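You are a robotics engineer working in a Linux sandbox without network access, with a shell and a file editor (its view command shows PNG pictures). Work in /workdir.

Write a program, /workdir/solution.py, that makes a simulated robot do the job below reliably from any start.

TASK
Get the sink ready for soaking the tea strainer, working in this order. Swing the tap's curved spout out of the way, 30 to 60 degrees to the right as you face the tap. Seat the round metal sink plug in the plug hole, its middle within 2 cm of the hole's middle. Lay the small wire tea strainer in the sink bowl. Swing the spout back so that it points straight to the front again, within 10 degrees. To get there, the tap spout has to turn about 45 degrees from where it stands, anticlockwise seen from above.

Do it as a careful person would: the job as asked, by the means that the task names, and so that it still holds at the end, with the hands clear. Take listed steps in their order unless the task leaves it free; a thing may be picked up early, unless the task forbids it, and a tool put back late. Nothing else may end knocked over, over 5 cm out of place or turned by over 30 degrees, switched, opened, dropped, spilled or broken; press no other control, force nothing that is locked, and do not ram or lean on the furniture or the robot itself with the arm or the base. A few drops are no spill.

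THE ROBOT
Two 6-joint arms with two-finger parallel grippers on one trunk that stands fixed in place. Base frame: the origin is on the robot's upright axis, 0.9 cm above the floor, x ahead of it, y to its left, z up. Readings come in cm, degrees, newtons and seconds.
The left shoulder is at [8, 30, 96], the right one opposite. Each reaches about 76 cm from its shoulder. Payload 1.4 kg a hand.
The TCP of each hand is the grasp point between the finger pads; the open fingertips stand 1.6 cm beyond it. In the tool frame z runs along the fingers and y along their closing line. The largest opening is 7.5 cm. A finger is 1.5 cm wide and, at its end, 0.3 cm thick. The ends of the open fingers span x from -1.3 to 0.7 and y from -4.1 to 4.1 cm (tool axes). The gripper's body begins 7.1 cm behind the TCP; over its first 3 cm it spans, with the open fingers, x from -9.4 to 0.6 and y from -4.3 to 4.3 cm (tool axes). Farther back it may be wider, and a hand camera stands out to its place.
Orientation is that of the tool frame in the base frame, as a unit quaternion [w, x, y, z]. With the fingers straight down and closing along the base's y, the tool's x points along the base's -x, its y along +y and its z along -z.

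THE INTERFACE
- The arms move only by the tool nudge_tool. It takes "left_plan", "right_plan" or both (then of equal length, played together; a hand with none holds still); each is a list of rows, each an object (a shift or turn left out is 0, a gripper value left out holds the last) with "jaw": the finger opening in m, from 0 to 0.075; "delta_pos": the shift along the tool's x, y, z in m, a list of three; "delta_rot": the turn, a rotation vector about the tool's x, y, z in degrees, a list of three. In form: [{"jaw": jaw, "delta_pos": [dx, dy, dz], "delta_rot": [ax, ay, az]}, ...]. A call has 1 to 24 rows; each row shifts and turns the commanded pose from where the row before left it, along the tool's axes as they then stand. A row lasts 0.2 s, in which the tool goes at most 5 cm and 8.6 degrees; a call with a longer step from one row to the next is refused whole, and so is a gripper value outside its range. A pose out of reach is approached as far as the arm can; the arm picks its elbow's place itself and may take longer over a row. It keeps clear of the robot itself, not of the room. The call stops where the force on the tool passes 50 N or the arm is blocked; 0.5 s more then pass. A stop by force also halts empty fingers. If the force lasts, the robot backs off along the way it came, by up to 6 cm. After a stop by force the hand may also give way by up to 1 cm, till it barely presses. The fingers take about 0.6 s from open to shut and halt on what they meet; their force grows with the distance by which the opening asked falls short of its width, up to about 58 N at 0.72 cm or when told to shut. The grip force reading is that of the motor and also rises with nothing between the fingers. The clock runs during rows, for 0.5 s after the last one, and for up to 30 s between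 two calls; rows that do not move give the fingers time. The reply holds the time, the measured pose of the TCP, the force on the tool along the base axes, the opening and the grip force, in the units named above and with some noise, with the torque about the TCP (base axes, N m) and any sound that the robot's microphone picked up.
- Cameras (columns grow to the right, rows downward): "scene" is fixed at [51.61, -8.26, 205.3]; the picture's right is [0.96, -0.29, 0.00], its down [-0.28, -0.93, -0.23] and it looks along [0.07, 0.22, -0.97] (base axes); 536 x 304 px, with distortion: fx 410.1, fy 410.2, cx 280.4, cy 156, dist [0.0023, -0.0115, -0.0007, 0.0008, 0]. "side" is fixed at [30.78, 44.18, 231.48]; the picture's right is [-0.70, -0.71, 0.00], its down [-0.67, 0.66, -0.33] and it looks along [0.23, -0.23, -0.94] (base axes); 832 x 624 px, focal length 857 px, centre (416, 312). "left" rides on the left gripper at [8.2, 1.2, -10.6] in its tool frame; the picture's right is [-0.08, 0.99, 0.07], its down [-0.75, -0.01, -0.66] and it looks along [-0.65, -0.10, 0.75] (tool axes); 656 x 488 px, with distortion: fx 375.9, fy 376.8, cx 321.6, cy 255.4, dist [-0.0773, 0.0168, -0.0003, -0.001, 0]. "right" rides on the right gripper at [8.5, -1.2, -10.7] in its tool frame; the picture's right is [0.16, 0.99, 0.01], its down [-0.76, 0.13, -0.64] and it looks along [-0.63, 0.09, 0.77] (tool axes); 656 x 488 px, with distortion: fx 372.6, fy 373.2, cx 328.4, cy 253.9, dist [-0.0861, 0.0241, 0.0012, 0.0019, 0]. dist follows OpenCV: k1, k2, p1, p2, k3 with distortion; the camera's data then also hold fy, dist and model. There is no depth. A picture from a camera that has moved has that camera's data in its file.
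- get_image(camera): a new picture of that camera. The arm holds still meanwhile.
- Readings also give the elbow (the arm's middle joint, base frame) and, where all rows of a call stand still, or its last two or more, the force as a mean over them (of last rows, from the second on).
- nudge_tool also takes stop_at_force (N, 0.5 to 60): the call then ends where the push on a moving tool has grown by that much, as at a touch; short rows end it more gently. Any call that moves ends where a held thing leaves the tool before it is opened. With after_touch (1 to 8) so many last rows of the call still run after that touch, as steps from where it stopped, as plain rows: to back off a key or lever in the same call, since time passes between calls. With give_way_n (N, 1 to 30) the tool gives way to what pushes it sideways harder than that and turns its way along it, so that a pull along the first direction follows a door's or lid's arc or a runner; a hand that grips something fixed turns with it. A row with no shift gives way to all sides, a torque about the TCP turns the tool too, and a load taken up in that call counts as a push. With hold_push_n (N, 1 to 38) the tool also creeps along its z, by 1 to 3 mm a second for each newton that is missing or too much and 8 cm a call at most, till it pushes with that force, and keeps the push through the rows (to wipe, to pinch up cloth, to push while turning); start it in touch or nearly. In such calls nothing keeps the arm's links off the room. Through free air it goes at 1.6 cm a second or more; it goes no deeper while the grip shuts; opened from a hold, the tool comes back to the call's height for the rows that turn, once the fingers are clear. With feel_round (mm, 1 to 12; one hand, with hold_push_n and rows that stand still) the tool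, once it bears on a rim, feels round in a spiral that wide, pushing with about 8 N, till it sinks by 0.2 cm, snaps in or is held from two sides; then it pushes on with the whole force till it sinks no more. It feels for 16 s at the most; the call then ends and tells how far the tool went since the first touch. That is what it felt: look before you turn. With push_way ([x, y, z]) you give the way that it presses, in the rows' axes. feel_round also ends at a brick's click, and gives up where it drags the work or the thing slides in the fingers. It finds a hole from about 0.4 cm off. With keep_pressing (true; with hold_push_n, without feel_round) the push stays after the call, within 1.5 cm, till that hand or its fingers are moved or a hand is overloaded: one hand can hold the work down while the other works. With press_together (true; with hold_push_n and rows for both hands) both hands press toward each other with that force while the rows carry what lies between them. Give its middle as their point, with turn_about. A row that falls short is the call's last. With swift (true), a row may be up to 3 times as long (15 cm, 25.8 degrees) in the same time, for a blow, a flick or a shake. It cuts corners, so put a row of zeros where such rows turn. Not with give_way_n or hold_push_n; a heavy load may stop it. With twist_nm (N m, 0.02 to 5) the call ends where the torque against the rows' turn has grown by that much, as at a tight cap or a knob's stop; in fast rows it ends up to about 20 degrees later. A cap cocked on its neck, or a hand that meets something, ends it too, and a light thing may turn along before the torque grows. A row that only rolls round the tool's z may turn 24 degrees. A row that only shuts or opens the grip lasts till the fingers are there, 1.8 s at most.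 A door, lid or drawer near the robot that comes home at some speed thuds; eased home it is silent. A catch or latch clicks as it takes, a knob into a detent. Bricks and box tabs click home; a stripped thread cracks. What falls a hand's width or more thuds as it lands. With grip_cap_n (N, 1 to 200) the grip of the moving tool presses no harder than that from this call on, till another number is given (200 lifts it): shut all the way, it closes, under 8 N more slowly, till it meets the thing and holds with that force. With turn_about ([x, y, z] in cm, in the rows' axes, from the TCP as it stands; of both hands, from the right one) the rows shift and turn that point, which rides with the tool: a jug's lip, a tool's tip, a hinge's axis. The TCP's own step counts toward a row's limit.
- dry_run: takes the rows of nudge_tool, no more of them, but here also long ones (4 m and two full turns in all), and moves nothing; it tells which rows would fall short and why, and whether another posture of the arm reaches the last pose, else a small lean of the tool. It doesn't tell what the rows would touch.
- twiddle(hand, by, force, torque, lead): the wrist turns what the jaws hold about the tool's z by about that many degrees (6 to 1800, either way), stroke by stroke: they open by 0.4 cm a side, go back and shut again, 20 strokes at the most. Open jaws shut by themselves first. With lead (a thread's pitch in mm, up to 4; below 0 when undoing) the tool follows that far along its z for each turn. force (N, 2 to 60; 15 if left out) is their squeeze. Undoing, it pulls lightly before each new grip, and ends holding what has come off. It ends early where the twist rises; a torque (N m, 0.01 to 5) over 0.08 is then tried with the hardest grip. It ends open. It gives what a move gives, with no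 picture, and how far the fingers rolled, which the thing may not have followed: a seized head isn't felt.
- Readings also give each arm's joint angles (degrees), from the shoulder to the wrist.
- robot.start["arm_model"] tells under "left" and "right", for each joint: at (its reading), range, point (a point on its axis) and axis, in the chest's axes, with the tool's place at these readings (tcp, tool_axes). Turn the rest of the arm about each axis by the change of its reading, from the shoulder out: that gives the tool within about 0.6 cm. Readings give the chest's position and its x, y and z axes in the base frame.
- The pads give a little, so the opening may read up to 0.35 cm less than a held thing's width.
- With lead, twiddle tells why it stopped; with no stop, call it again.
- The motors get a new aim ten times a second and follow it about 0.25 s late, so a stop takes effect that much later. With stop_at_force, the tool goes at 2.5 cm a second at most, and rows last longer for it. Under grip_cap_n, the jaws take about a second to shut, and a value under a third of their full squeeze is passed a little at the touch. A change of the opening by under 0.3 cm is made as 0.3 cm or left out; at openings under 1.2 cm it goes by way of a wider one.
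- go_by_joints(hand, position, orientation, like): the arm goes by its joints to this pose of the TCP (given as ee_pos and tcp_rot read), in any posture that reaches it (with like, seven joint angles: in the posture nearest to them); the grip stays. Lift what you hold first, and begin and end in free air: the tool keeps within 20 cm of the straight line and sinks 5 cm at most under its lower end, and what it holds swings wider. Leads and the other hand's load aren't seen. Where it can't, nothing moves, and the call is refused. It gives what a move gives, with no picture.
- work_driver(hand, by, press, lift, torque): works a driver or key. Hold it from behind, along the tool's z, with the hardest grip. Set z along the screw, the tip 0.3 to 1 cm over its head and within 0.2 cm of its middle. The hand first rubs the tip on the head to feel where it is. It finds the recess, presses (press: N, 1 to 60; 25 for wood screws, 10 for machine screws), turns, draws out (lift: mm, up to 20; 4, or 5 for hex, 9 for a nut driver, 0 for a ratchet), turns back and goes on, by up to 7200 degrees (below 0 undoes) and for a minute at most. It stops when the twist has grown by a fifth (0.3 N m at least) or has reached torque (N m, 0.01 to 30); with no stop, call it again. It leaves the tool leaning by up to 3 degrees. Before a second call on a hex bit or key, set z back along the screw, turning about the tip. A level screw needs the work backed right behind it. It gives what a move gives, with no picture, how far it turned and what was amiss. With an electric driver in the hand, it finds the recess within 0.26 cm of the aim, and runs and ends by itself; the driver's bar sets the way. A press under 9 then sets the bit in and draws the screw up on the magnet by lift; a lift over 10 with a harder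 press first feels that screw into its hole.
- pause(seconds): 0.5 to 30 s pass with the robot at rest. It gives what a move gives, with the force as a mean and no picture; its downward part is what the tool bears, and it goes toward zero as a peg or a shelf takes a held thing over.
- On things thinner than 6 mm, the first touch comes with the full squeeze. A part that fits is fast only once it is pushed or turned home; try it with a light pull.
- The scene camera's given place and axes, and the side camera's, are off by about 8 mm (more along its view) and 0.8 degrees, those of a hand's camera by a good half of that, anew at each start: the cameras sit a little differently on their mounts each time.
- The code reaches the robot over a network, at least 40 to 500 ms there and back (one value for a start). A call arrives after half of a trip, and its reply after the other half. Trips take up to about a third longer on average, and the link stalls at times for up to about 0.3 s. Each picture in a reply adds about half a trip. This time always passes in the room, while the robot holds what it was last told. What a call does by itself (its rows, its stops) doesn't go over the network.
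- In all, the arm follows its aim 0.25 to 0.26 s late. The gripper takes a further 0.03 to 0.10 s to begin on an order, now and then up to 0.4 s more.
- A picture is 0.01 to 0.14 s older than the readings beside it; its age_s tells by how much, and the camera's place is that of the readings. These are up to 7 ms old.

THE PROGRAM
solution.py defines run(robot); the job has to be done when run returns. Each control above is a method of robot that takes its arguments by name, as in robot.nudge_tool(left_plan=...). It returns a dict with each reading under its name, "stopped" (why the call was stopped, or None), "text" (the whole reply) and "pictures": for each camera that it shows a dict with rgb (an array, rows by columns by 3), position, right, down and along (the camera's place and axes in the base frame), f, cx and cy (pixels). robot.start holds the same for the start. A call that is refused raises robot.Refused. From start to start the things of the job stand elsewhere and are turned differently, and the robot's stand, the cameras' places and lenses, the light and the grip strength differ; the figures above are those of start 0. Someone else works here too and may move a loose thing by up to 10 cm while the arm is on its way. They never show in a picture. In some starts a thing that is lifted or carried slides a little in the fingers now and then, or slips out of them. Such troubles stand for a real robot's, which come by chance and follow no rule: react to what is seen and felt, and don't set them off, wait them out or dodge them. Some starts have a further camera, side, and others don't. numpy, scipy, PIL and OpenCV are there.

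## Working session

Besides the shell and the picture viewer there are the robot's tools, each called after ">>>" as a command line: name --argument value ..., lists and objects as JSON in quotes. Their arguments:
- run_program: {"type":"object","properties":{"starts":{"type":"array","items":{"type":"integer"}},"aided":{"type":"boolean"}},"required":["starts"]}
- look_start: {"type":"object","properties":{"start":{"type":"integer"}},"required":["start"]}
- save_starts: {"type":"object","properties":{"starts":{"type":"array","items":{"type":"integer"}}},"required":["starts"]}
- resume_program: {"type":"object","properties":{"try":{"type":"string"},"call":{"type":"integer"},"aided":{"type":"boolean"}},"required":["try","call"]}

Start 0 reads:
time: 0.0
left_ee_pos: [30.61, 30.18, 103.26]
left_tcp_rot: [0.002, 0.001, 1.0, 0.004]
left_ft_force: [0.3, -0.3, 0.2]
left_torque: [0.04, -0.03, -0.02]
left_width: 7.49
left_finger_force: 0.0
left_joint angles: [-0.1, 4.8, 0.0, 87.5, 87.5, 90.4, -0.2]
left_elbow: [10.21, 29.98, 122.31]
right_ee_pos: [23.64, -46.34, 103.43]
right_tcp_rot: [-0.001, 0.003, 1.0, -0.006]
right_ft_force: [-0.2, 0.6, -0.2]
right_torque: [0.0, -0.01, 0.0]
right_width: 7.49
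right_finger_force: 0.1
right_joint angles: [-36.2, 1.4, 0.0, 90.8, 87.5, 90.6, -35.9]
right_elbow: [8.09, -31.49, 122.4]
chest position: [0.0, 0.01, 96.0]
chest axes: [[1.0, 0.0, 0.0], [0.0, 1.0, 0.0], [0.0, 0.0, 1.0]]
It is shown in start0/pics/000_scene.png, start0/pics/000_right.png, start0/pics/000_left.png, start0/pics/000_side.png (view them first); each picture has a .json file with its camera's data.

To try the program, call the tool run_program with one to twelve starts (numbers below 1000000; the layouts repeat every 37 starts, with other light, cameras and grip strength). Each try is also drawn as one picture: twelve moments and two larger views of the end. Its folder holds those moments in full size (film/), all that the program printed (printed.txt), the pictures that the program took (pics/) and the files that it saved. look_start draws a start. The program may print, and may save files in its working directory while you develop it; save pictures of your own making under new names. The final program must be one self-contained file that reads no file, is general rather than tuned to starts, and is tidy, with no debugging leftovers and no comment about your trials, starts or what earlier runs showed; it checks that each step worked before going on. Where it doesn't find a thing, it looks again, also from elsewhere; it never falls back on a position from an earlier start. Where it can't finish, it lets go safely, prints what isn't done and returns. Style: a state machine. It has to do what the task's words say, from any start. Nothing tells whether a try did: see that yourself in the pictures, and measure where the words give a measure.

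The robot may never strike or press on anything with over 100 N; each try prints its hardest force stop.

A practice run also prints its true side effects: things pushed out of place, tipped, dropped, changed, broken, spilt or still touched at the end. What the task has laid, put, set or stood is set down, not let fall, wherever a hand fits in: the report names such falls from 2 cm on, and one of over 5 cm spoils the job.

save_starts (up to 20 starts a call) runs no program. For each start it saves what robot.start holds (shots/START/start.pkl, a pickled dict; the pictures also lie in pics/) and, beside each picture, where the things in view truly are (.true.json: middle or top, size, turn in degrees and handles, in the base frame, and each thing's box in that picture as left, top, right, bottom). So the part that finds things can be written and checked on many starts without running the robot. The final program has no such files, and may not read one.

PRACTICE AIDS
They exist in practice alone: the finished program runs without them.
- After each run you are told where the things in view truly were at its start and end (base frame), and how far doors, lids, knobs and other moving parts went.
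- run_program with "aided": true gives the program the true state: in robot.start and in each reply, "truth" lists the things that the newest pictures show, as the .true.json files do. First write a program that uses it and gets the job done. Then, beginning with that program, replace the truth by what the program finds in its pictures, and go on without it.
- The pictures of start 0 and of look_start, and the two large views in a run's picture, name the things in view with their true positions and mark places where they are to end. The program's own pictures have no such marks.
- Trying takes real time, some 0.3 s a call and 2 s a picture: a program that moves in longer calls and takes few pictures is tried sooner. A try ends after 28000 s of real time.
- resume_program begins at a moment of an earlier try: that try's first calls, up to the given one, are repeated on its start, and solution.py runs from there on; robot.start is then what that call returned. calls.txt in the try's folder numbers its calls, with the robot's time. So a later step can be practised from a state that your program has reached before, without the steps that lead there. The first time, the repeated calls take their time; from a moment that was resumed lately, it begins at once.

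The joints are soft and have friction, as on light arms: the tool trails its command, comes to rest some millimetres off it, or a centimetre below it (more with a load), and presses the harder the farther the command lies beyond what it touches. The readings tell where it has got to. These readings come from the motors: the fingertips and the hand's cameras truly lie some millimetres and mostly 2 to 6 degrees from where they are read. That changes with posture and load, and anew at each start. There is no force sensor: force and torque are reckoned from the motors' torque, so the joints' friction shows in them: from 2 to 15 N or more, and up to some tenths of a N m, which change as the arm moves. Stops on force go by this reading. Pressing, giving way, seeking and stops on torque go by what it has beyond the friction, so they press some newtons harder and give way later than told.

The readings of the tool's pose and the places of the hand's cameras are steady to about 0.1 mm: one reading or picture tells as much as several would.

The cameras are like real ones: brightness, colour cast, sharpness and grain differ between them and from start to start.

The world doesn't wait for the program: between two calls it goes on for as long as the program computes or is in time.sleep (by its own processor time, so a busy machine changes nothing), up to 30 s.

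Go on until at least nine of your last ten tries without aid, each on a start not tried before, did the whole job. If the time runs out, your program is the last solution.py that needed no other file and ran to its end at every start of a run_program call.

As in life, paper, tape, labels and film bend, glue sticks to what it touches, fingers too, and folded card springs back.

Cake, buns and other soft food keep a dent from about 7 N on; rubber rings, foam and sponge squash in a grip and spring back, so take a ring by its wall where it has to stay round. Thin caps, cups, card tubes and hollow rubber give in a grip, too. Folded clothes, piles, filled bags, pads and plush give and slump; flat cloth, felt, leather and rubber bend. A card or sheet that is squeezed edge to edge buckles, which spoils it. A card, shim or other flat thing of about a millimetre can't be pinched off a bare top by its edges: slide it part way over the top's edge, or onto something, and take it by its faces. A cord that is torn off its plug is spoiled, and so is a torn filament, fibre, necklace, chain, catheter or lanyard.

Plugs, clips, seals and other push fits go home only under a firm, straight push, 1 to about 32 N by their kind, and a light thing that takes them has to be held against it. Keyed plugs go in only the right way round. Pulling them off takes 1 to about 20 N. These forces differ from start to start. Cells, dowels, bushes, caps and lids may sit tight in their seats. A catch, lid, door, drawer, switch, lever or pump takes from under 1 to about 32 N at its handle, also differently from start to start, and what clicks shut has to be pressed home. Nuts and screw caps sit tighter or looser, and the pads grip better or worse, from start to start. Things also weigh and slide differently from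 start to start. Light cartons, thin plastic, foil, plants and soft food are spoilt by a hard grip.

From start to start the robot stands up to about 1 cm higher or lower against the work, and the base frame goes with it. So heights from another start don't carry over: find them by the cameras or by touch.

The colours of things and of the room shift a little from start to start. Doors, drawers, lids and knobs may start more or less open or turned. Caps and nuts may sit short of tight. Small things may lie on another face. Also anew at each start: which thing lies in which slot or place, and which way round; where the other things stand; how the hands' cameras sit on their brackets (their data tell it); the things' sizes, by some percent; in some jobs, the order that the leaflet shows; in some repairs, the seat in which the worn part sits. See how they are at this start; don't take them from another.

```bash
cd /workdir; ls -laR . | head -50; cat start0/pics/*.json; nproc; free -g; python3 -c "import cv2, scipy, numpy; print(cv2.__version__, scipy.__version__, numpy.__version__)"
```

```text
.:
total 16
drwxr-xr-x  4 agent agent 4096 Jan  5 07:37 .
drwxr-xr-x 22 root  root  4096 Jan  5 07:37 ..
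drwxr-xr-x  2 agent agent 4096 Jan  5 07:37 pics
drwxr-xr-x  3 agent agent 4096 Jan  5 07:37 start0

./pics:
total 8
drwxr-xr-x 2 agent agent 4096 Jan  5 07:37 .
drwxr-xr-x 4 agent agent 4096 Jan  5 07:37 ..

./start0:
total 12
drwxr-xr-x 3 agent agent 4096 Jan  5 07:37 .
drwxr-xr-x 4 agent agent 4096 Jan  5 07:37 ..
drwxr-xr-x 2 agent agent 4096 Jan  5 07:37 pics

./start0/pics:
total 1968
drwxr-xr-x 2 agent agent   4096 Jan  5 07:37 .
drwxr-xr-x 3 agent agent   4096 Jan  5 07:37 ..
-rw-r--r-- 1 agent agent    275 Jan  1  1970 000_left.json
-rw-r--r-- 1 agent agent 447249 Jan  1  1970 000_left.png
-rw-r--r-- 1 agent agent    274 Jan  1  1970 000_right.json
-rw-r--r-- 1 agent agent 397133 Jan  1  1970 000_right.png
-rw-r--r-- 1 agent agent    272 Jan  1  1970 000_scene.json
-rw-r--r-- 1 agent agent 251285 Jan  1  1970 000_scene.png
-rw-r--r-- 1 agent agent    197 Jan  1  1970 000_side.json
-rw-r--r-- 1 agent agent 888037 Jan  1  1970 000_side.png
{"position": [22.46, 31.39, 113.8], "right": [0.0774, 0.9948, -0.0663], "down": [0.7522, -0.0146, 0.6587], "along": [0.6543, -0.101, -0.7495], "f": 375.9, "cx": 321.6, "cy": 255.4, "fy": 376.8, "dist": [-0.0773, 0.0168, -0.0003, -0.001, 0], "model": "radial", "age_s": 0.037}{"position": [15.19, -47.32, 114.06], "right": [-0.1526, 0.988, -0.0266], "down": [0.7589, 0.1344, 0.6372], "along": [0.633, 0.0771, -0.7703], "f": 372.6, "cx": 328.4, "cy": 253.9, "fy": 373.2, "dist": [-0.0861, 0.0241, 0.0012, 0.0019, 0], "model": "radial", "age_s": 0.026}{"position": [51.61, -8.26, 205.3], "right": [0.9575, -0.2886, 0.0], "down": [-0.2807, -0.9313, -0.232], "along": [0.067, 0.2221, -0.9727], "f": 410.1, "cx": 280.4, "cy": 156.0, "fy": 410.2, "dist": [0.0023, -0.0115, -0.0007, 0.0008, 0], "model": "radial", "age_s": 0.108}{"position": [30.78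, 44.18, 231.48], "right": [-0.7028, -0.7114, 0.0], "down": [-0.6717, 0.6637, -0.3291], "along": [0.2341, -0.2313, -0.9443], "f": 857.2, "cx": 416.0, "cy": 312.0, "age_s": 0.064}2
               total        used        free      shared  buff/cache   available
Mem:               3           0           3           0           0           3
Swap:              0           0           0
4.12.0 1.16.1 2.3.5
```

View /workdir/start0/pics/000_scene.png

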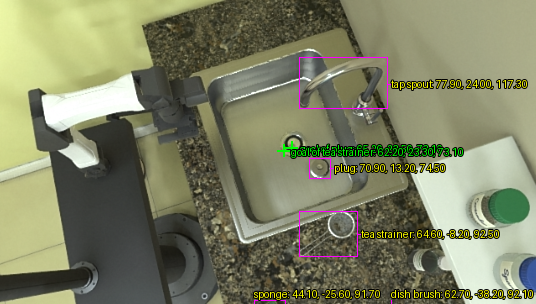

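View /workdir/start0/pics/000_side.png

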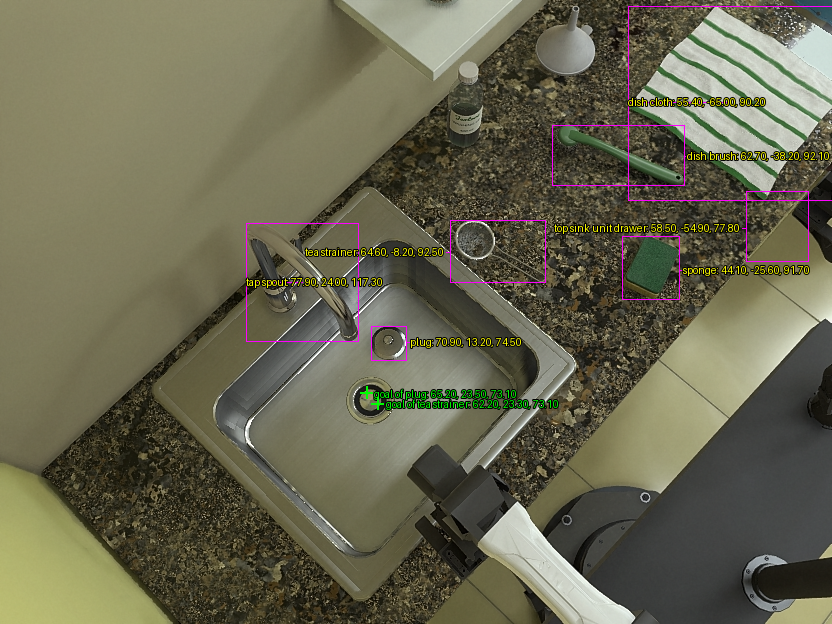

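View /workdir/start0/pics/000_left.png

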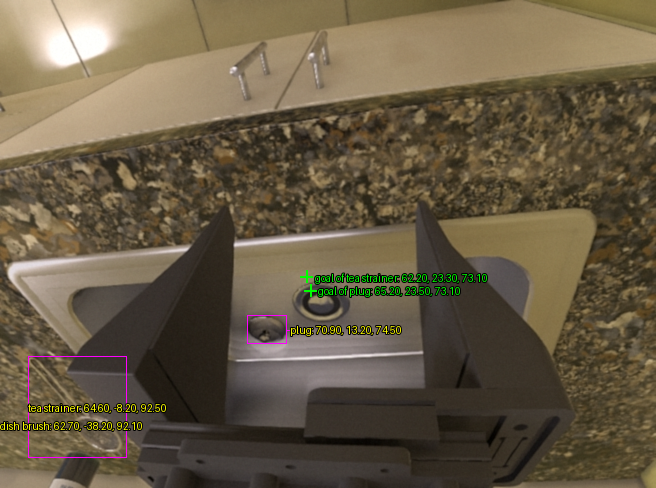

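View /workdir/start0/pics/000_right.png

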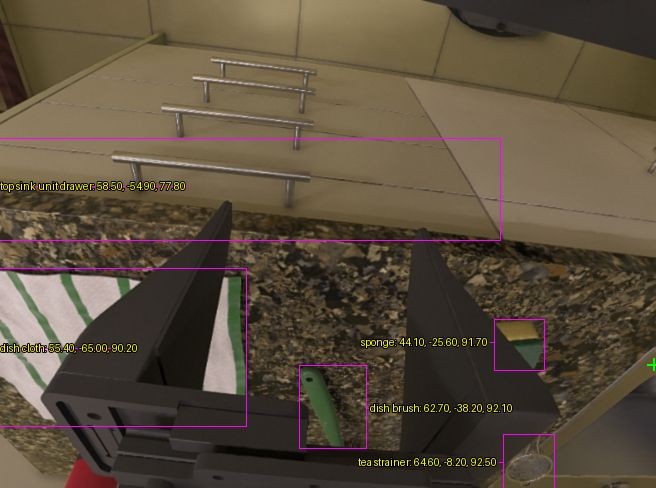

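>>> save_starts --starts '[0,1,2,3,4,5,6,7,8,9,10,11,12,13,14,15,16,17,18,19]'

```text
shots/0: start.pkl, pics/000_scene.true.json, pics/000_right.true.json, pics/000_left.true.json, pics/000_side.true.json
shots/1: start.pkl, pics/000_scene.true.json, pics/000_right.true.json, pics/000_left.true.json, pics/000_side.true.json
shots/2: start.pkl, pics/000_scene.true.json, pics/000_right.true.json, pics/000_left.true.json, pics/000_side.true.json
shots/3: start.pkl, pics/000_scene.true.json, pics/000_right.true.json, pics/000_left.true.json, pics/000_side.true.json
shots/4: start.pkl, pics/000_scene.true.json, pics/000_right.true.json, pics/000_left.true.json, pics/000_side.true.json
shots/5: start.pkl, pics/000_scene.true.json, pics/000_right.true.json, pics/000_left.true.json, pics/000_side.true.json
shots/6: start.pkl, pics/000_scene.true.json, pics/000_right.true.json, pics/000_left.true.json, pics/000_side.true.json
shots/7: start.pkl, pics/000_scene.true.json, pics/000_right.true.json, pics/000_left.true.json, pics/000_side.true.json
shots/8: start.pkl, pics/000_scene.true.json, pics/000_right.true.json, pics/000_left.true.json, pics/000_side.true.json
shots/9: start.pkl, pics/000_scene.true.json, pics/000_right.true.json, pics/000_left.true.json, pics/000_side.true.json
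shots/10: start.pkl, pics/000_scene.true.json, pics/000_right.true.json, pics/000_left.true.json, pics/000_side.true.json
shots/11: start.pkl, pics/000_scene.true.json, pics/000_right.true.json, pics/000_left.true.json, pics/000_side.true.json
shots/12: start.pkl, pics/000_scene.true.json, pics/000_right.true.json, pics/000_left.true.json, pics/000_side.true.json
shots/13: start.pkl, pics/000_scene.true.json, pics/000_right.true.json, pics/000_left.true.json, pics/000_side.true.json
shots/14: start.pkl, pics/000_scene.true.json, pics/000_right.true.json, pics/000_left.true.json, pics/000_side.true.json
shots/15: start.pkl, pics/000_scene.true.json, pics/000_right.true.json, pics/000_left.true.json, pics/000_side.true.json
shots/16: start.pkl, pics/000_scene.true.json, pics/000_right.true.json, pics/000_left.true.json, pics/000_side.true.json
shots/17: start.pkl, pics/000_scene.true.json, pics/000_right.true.json, pics/000_left.true.json, pics/000_side.true.json
shots/18: start.pkl, pics/000_scene.true.json, pics/000_right.true.json, pics/000_left.true.json, pics/000_side.true.json
shots/19: start.pkl, pics/000_scene.true.json, pics/000_right.true.json, pics/000_left.true.json, pics/000_side.true.json
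```

```bash
cd /workdir; ls shots/0 shots/0/pics; cat shots/0/pics/000_side.true.json; echo; python3 -c "
import pickle, pprint
s=pickle.load(open('shots/0/start.pkl','rb'))
for k,v in s.items():
    if k=='pictures':
        for c,p in v.items():
            print(c,{a:(b if a!='rgb' else b.shape) for a,b in p.items()})
    else:
        print(k, end=': '); pprint.pprint(v, width=200)
"
```

```text
shots/0:
pics
start.pkl

shots/0/pics:
000_left.json
000_left.png
000_left.true.json
000_right.json
000_right.png
000_right.true.json
000_scene.json
000_scene.png
000_scene.true.json
000_side.json
000_side.png
000_side.true.json
{"time_s": 0.0, "things": [{"name": "tap spout", "centre": [77.9, 24.0, 117.3], "handles": [[66.7, 23.5, 113.7]], "moves": "turns", "axis": [0.0, 0.0, 1.0], "pivot": [85.7, 24.3, 99.4], "now": 0.0, "shut_open": [0.0, 60.0], "box": [246, 223, 358, 341]}, {"name": "plug", "centre": [70.9, 13.2, 74.5], "size": [6.8, 6.8, 2.7], "yaw": -78.0, "tilt": 0, "foot_top_z": [73.1, 75.8], "handles": [[70.9, 13.2, 75.4]], "box": [371, 326, 406, 360]}, {"name": "kitchen sink plug hole", "top": [65.2, 23.5, 73.1], "size": [2.4, 2.4], "yaw": -88.0}, {"name": "tea strainer", "centre": [64.6, -8.2, 92.5], "size": [18.4, 6.5, 4.7], "yaw": 19.0, "tilt": 0, "foot_top_z": [90.1, 94.8], "handles": [[60.8, -9.5, 91.5]], "box": [450, 220, 545, 282]}, {"name": "sink bowl inside", "top": [62.2, 23.3, 73.1], "size": [43.6, 34.6], "yaw": -88.0}, {"name": "sponge", "centre": [44.1, -25.6, 91.7], "corners": [[48.3, -29.0, 90.4], [45.6, -20.5, 90.4], [39.9, -22.3, 90.4], [42.6, -30.8, 91.8]], "top_z": 93.3, "box": [622, 236, 679, 299]}, {"name": "dish cloth", "centre": [55.4, -65.0, 90.2], "corners": [[71.6, -78.5, 90.2], [68.5, -48.4, 90.2], [38.2, -50.9, 90.2], [41.3, -81.1, 90.2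]], "top_z": 90.3, "own_corners": [[38.2, -50.9, 90.2], [41.3, -81.1, 90.2], [71.6, -78.5, 90.2], [68.5, -48.4, 90.2]], "lies_open": 1.0, "box": [628, 6, 832, 200]}, {"name": "dish brush", "centre": [62.7, -38.2, 92.1], "size": [25.0, 5.0, 3.9], "yaw": 24.0, "tilt": 0, "foot_top_z": [90.1, 94.0], "handles": [[56.7, -40.9, 91.4]], "box": [552, 125, 684, 185]}, {"name": "top sink unit drawer", "centre": [58.5, -54.9, 77.8], "handles": [[34.1, -55.9, 79.6]], "moves": "slides", "axis": [-1.0, -0.04, 0.0], "now": 0.0, "shut_open": [0.0, 47.5], "box": [746, 191, 808, 261]}]}
stopped: None
text: ('time: 0.0\n'
 'left_ee_pos: [30.61, 30.18, 103.26]\n'
 'left_tcp_rot: [0.002, 0.001, 1.0, 0.004]\n'
 'left_ft_force: [0.3, -0.3, 0.2]\n'
 'left_torque: [0.04, -0.03, -0.02]\n'
 'left_width: 7.49\n'
 'left_finger_force: 0.0\n'
 'left_joint angles: [-0.1, 4.8, 0.0, 87.5, 87.5, 90.4, -0.2]\n'
 'left_elbow: [10.21, 29.98, 122.31]\n'
 'right_ee_pos: [23.64, -46.34, 103.43]\n'
 'right_tcp_rot: [-0.001, 0.003, 1.0, -0.006]\n'
 'right_ft_force: [-0.2, 0.6, -0.2]\n'
 'right_torque: [0.0, -0.01, 0.0]\n'
 'right_width: 7.49\n'
 'right_finger_force: 0.1\n'
 'right_joint angles: [-36.2, 1.4, 0.0, 90.8, 87.5, 90.6, -35.9]\n'
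 'right_elbow: [8.09, -31.49, 122.4]\n'
 'chest position: [0.0, 0.01, 96.0]\n'
 'chest axes: [[1.0, 0.0, 0.0], [0.0, 1.0, 0.0], [0.0, 0.0, 1.0]]')
time: 0.0
left_ee_pos: [30.61, 30.18, 103.26]
left_tcp_rot: [0.002, 0.001, 1.0, 0.004]
left_ft_force: [0.3, -0.3, 0.2]
left_torque: [0.04, -0.03, -0.02]
left_width: 7.49
left_finger_force: 0.0
left_joint angles: [-0.1, 4.8, 0.0, 87.5, 87.5, 90.4, -0.2]
left_elbow: [10.21, 29.98, 122.31]
right_ee_pos: [23.64, -46.34, 103.43]
right_tcp_rot: [-0.001, 0.003, 1.0, -0.006]
right_ft_force: [-0.2, 0.6, -0.2]
right_torque: [0.0, -0.01, 0.0]
right_width: 7.49
right_finger_force: 0.1
right_joint angles: [-36.2, 1.4, 0.0, 90.8, 87.5, 90.6, -35.9]
right_elbow: [8.09, -31.49, 122.4]
chest position: [0.0, 0.01, 96.0]
chest axes: [[1.0, 0.0, 0.0], [0.0, 1.0, 0.0], [0.0, 0.0, 1.0]]
scene {'position': array([ 51.61,  -8.26, 205.3 ]), 'right': array([ 0.9575, -0.2886,  0.    ]), 'down': array([-0.2807, -0.9313, -0.232 ]), 'along': array([ 0.067 ,  0.2221, -0.9727]), 'f': 410.1, 'cx': 280.4, 'cy': 156.0, 'fy': 410.2, 'dist': array([ 0.0023, -0.0115, -0.0007,  0.0008,  0.    ]), 'model': 'radial', 'age_s': 0.108, 'rgb': (304, 536, 3)}
right {'position': array([ 15.19, -47.32, 114.06]), 'right': array([-0.1526,  0.988 , -0.0266]), 'down': array([0.7589, 0.1344, 0.6372]), 'along': array([ 0.633 ,  0.0771, -0.7703]), 'f': 372.6, 'cx': 328.4, 'cy': 253.9, 'fy': 373.2, 'dist': array([-0.0861,  0.0241,  0.0012,  0.0019,  0.    ]), 'model': 'radial', 'age_s': 0.026, 'rgb': (488, 656, 3)}
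left {'position': array([ 22.46,  31.39, 113.8 ]), 'right': array([ 0.0774,  0.9948, -0.0663]), 'down': array([ 0.7522, -0.0146,  0.6587]), 'along': array([ 0.6543, -0.101 , -0.7495]), 'f': 375.9, 'cx': 321.6, 'cy': 255.4, 'fy': 376.8, 'dist': array([-0.0773,  0.0168, -0.0003, -0.001 ,  0.    ]), 'model': 'radial', 'age_s': 0.037, 'rgb': (488, 656, 3)}
side {'position': array([ 30.78,  44.18, 231.48]), 'right': array([-0.7028, -0.7114,  0.    ]), 'down': array([-0.6717,  0.6637, -0.3291]), 'along': array([ 0.2341, -0.2313, -0.9443]), 'f': 857.2, 'cx': 416.0, 'cy': 312.0, 'age_s': 0.064, 'rgb': (624, 832, 3)}
arm_model: {'left': {'at': [-0.14, 4.84, 0.0, 87.47, 87.49, 90.36, -0.21],
          'axis': [[0.0, 0.0, -1.0], [-0.0024, 1.0, 0.0], [0.0, 0.0, 0.0], [-0.0024, 1.0, 0.0], [-0.0024, 1.0, 0.0], [1.0, 0.0024, 0.0034], [-0.0034, -0.0062, 1.0]],
          'point': [[6.0, 30.0, -4.09], [8.0, 30.0, 0.0], [8.0, 30.0, 0.0], [10.23, 30.01, 26.31], [34.95, 30.07, 31.31], [38.92, 30.08, 23.93], [34.99, 30.09, 20.38]],
          'range': [[-148.0, 173.0], [-88.0, 118.0], [0.0, 0.0], [2.0, 175.0], [-88.0, 88.0], [2.0, 178.0], [-118.0, 118.0]],
          'slides': [False, False, False, False, False, False, False],
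          'tcp': [30.63, 30.18, 7.27],
          'tool_axes': [[-1.0, 0.0012, -0.0034], [0.0012, 1.0, 0.0062], [0.0034, 0.0062, -1.0]]},
 'right': {'at': [-36.24, 1.35, 0.0, 90.83, 87.53, 90.59, -35.9],
           'axis': [[0.0, 0.0, 1.0], [0.5912, 0.8065, 0.0], [0.0, 0.0, 0.0], [0.5912, 0.8065, 0.0], [0.5912, 0.8065, 0.0], [-0.8065, 0.5912, -0.0051], [-0.002, -0.0113, -0.9999]],
           'point': [[6.0, -30.0, -4.09], [7.61, -31.18, 0.0], [7.61, -31.18, 0.0], [8.12, -31.55, 26.39], [28.05, -46.16, 31.46], [31.26, -48.52, 24.08], [28.07, -46.22, 20.53]],
           'range': [[-148.0, 173.0], [-88.0, 118.0], [0.0, 0.0], [2.0, 175.0], [-88.0, 88.0], [2.0, 178.0], [-118.0, 118.0]],
           'slides': [False, False, False, False, False, False, False],
           'tcp': [23.64, -46.34, 7.44],
           'tool_axes': [[-1.0, 0.006, 0.0019], [0.006, 0.9999, -0.0113], [-0.002, -0.0113, -0.9999]]}}
```

```bash
cd /workdir; mkdir -p tmp; cat > mont.py <<'E'
import sys, cv2, numpy as np
def montage(ims, cols, w=None, labels=None):
    w = w or max(i.shape[1] for i in ims)
    ims=[cv2.resize(i,(w,int(i.shape[0]*w/i.shape[1])),interpolation=cv2.INTER_AREA if w<i.shape[1] else cv2.INTER_CUBIC) for i in ims]
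    h=max(i.shape[0] for i in ims)
    rows=(len(ims)+cols-1)//cols
    out=np.zeros((rows*h,cols*w,3),np.uint8)
    for k,i in enumerate(ims):
        if i.ndim==2: i=cv2.cvtColor(i,cv2.COLOR_GRAY2BGR)
        i=i.copy()
        if labels: cv2.putText(i,str(labels[k]),(5,20),0,0.6,(0,0,255),2)
        r,c=divmod(k,cols); out[r*h:r*h+i.shape[0],c*w:c*w+w]=i
    return out
if __name__=='__main__':
    out,cols,w=sys.argv[1],int(sys.argv[2]),int(sys.argv[3])
    fs=sys.argv[4:]
    cv2.imwrite(out,montage([cv2.imread(f) for f in fs],cols,w,[f[-24:] for f in fs]))
E
python3 - <<'E'
import pickle, json, cv2
from mont import montage
ims=[]
for i in range(20):
    s=pickle.load(open(f'shots/{i}/start.pkl','rb'))
    p=s['pictures']['scene']
    ims.append(p['rgb'][:,:,::-1])
    print(i, s['left_ee_pos'], s['right_ee_pos'], p['position'], p['along'], p['rgb'].shape, p['f'], list(s['pictures']))
cv2.imwrite('tmp/m.png',montage(ims,4,480,list(range(20))))
E
```

```text
0 [30.61, 30.18, 103.26] [23.64, -46.34, 103.43] [ 51.61  -8.26 205.3 ] [ 0.067   0.2221 -0.9727] (304, 536, 3) 410.1 ['scene', 'right', 'left', 'side']
1 [30.92, 30.01, 103.27] [23.65, -46.31, 103.45] [ 60.28 -94.72 144.04] [-0.068   0.9319 -0.3564] (304, 536, 3) 357.3 ['scene', 'right', 'left', 'side']
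2 [30.5, 30.34, 103.32] [23.71, -46.2, 103.44] [-14.39  66.73 145.58] [ 0.6392 -0.6811 -0.3571] (304, 536, 3) 373.2 ['scene', 'right', 'left', 'side']
3 [39.81, 29.89, 88.47] [29.86, -24.55, 88.41] [ -56.16 -125.38  154.58] [ 0.6979  0.6328 -0.3355] (304, 536, 3) 402.0 ['scene', 'right', 'left', 'side']
4 [49.79, 30.22, 88.59] [30.73, -30.28, 88.41] [ 65.97 -20.84 196.03] [-0.0254  0.3673 -0.9298] (304, 536, 3) 334.8 ['scene', 'right', 'left', 'side']
5 [29.73, 24.46, 88.77] [39.62, -30.01, 88.41] [ 22.96  35.54 220.04] [ 0.107   0.01   -0.9942] (304, 536, 3) 402.0 ['scene', 'right', 'left', 'side']
6 [30.59, 30.13, 103.32] [23.67, -46.23, 103.38] [  60.71 -163.42  174.16] [-0.0176  0.9314 -0.3636] (304, 536, 3) 402.0 ['scene', 'right', 'left', 'side']
7 [30.09, 24.39, 88.46] [39.73, -30.0, 88.45] [ 38.17  17.12 211.29] [ 0.2061  0.2402 -0.9486] (304, 536, 3) 410.1 ['scene', 'right', 'left', 'side']
8 [30.63, 29.98, 103.27] [23.67, -46.37, 103.47] [  63.63 -159.25  177.1 ] [-0.0531  0.9334 -0.3548] (304, 536, 3) 418.3 ['scene', 'right', 'left', 'side']
9 [30.87, 29.98, 103.35] [23.67, -46.25, 103.44] [  59.73 -125.17  162.7 ] [-0.0044  0.9343 -0.3564] (304, 536, 3) 414.2 ['scene', 'right', 'left', 'side']
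10 [30.64, 29.84, 103.32] [23.66, -46.28, 103.42] [ 44.06 -96.61 138.86] [ 0.1037  0.9519 -0.2884] (304, 536, 3) 390.6 ['scene', 'right', 'left', 'side']
11 [30.61, 30.05, 103.07] [24.06, -46.59, 103.46] [ 71.56 -90.26 145.88] [-0.1325  0.914  -0.3836] (304, 536, 3) 352.0 ['scene', 'right', 'left', 'side']
12 [30.56, 29.78, 103.25] [23.63, -46.23, 103.39] [ 76.46 -87.6  148.5 ] [-0.1606  0.9267 -0.3398] (304, 536, 3) 402.0 ['scene', 'right', 'left', 'side']
13 [30.58, 30.03, 103.29] [23.66, -46.32, 103.45] [ 73.94 -91.28 141.41] [-0.1315  0.9366 -0.3247] (304, 536, 3) 393.9 ['scene', 'right', 'left', 'side']
14 [30.58, 29.98, 103.3] [23.65, -46.26, 103.38] [ 62.37 -48.63 231.86] [-0.025  0.398 -0.917] (304, 536, 3) 402.0 ['scene', 'right', 'left', 'side']
15 [30.57, 29.95, 103.31] [23.66, -46.31, 103.44] [ 39.93 -11.51 204.43] [ 0.1853  0.2127 -0.9594] (304, 536, 3) 390.2 ['scene', 'right', 'left', 'side']
16 [30.63, 29.85, 103.33] [23.73, -46.09, 103.42] [ 37.54  -9.6  206.42] [ 0.2727  0.1315 -0.9531] (304, 536, 3) 406.0 ['scene', 'right', 'left', 'side']
17 [49.74, 30.14, 88.5] [23.86, -46.28, 103.48] [ 65.07 -94.24 137.41] [-0.0696  0.9625 -0.262 ] (304, 536, 3) 414.1 ['scene', 'right', 'left', 'side']
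18 [30.59, 30.02, 103.3] [23.64, -46.32, 103.47] [ 62.97 -96.18 143.36] [-0.0095  0.9428 -0.3333] (304, 536, 3) 395.8 ['scene', 'right', 'left', 'side']
19 [23.84, 46.06, 103.42] [39.75, -30.28, 88.42] [ 11.04  59.75 205.61] [ 0.2937 -0.205  -0.9337] (304, 536, 3) 394.1 ['scene', 'right', 'left', 'side']
```

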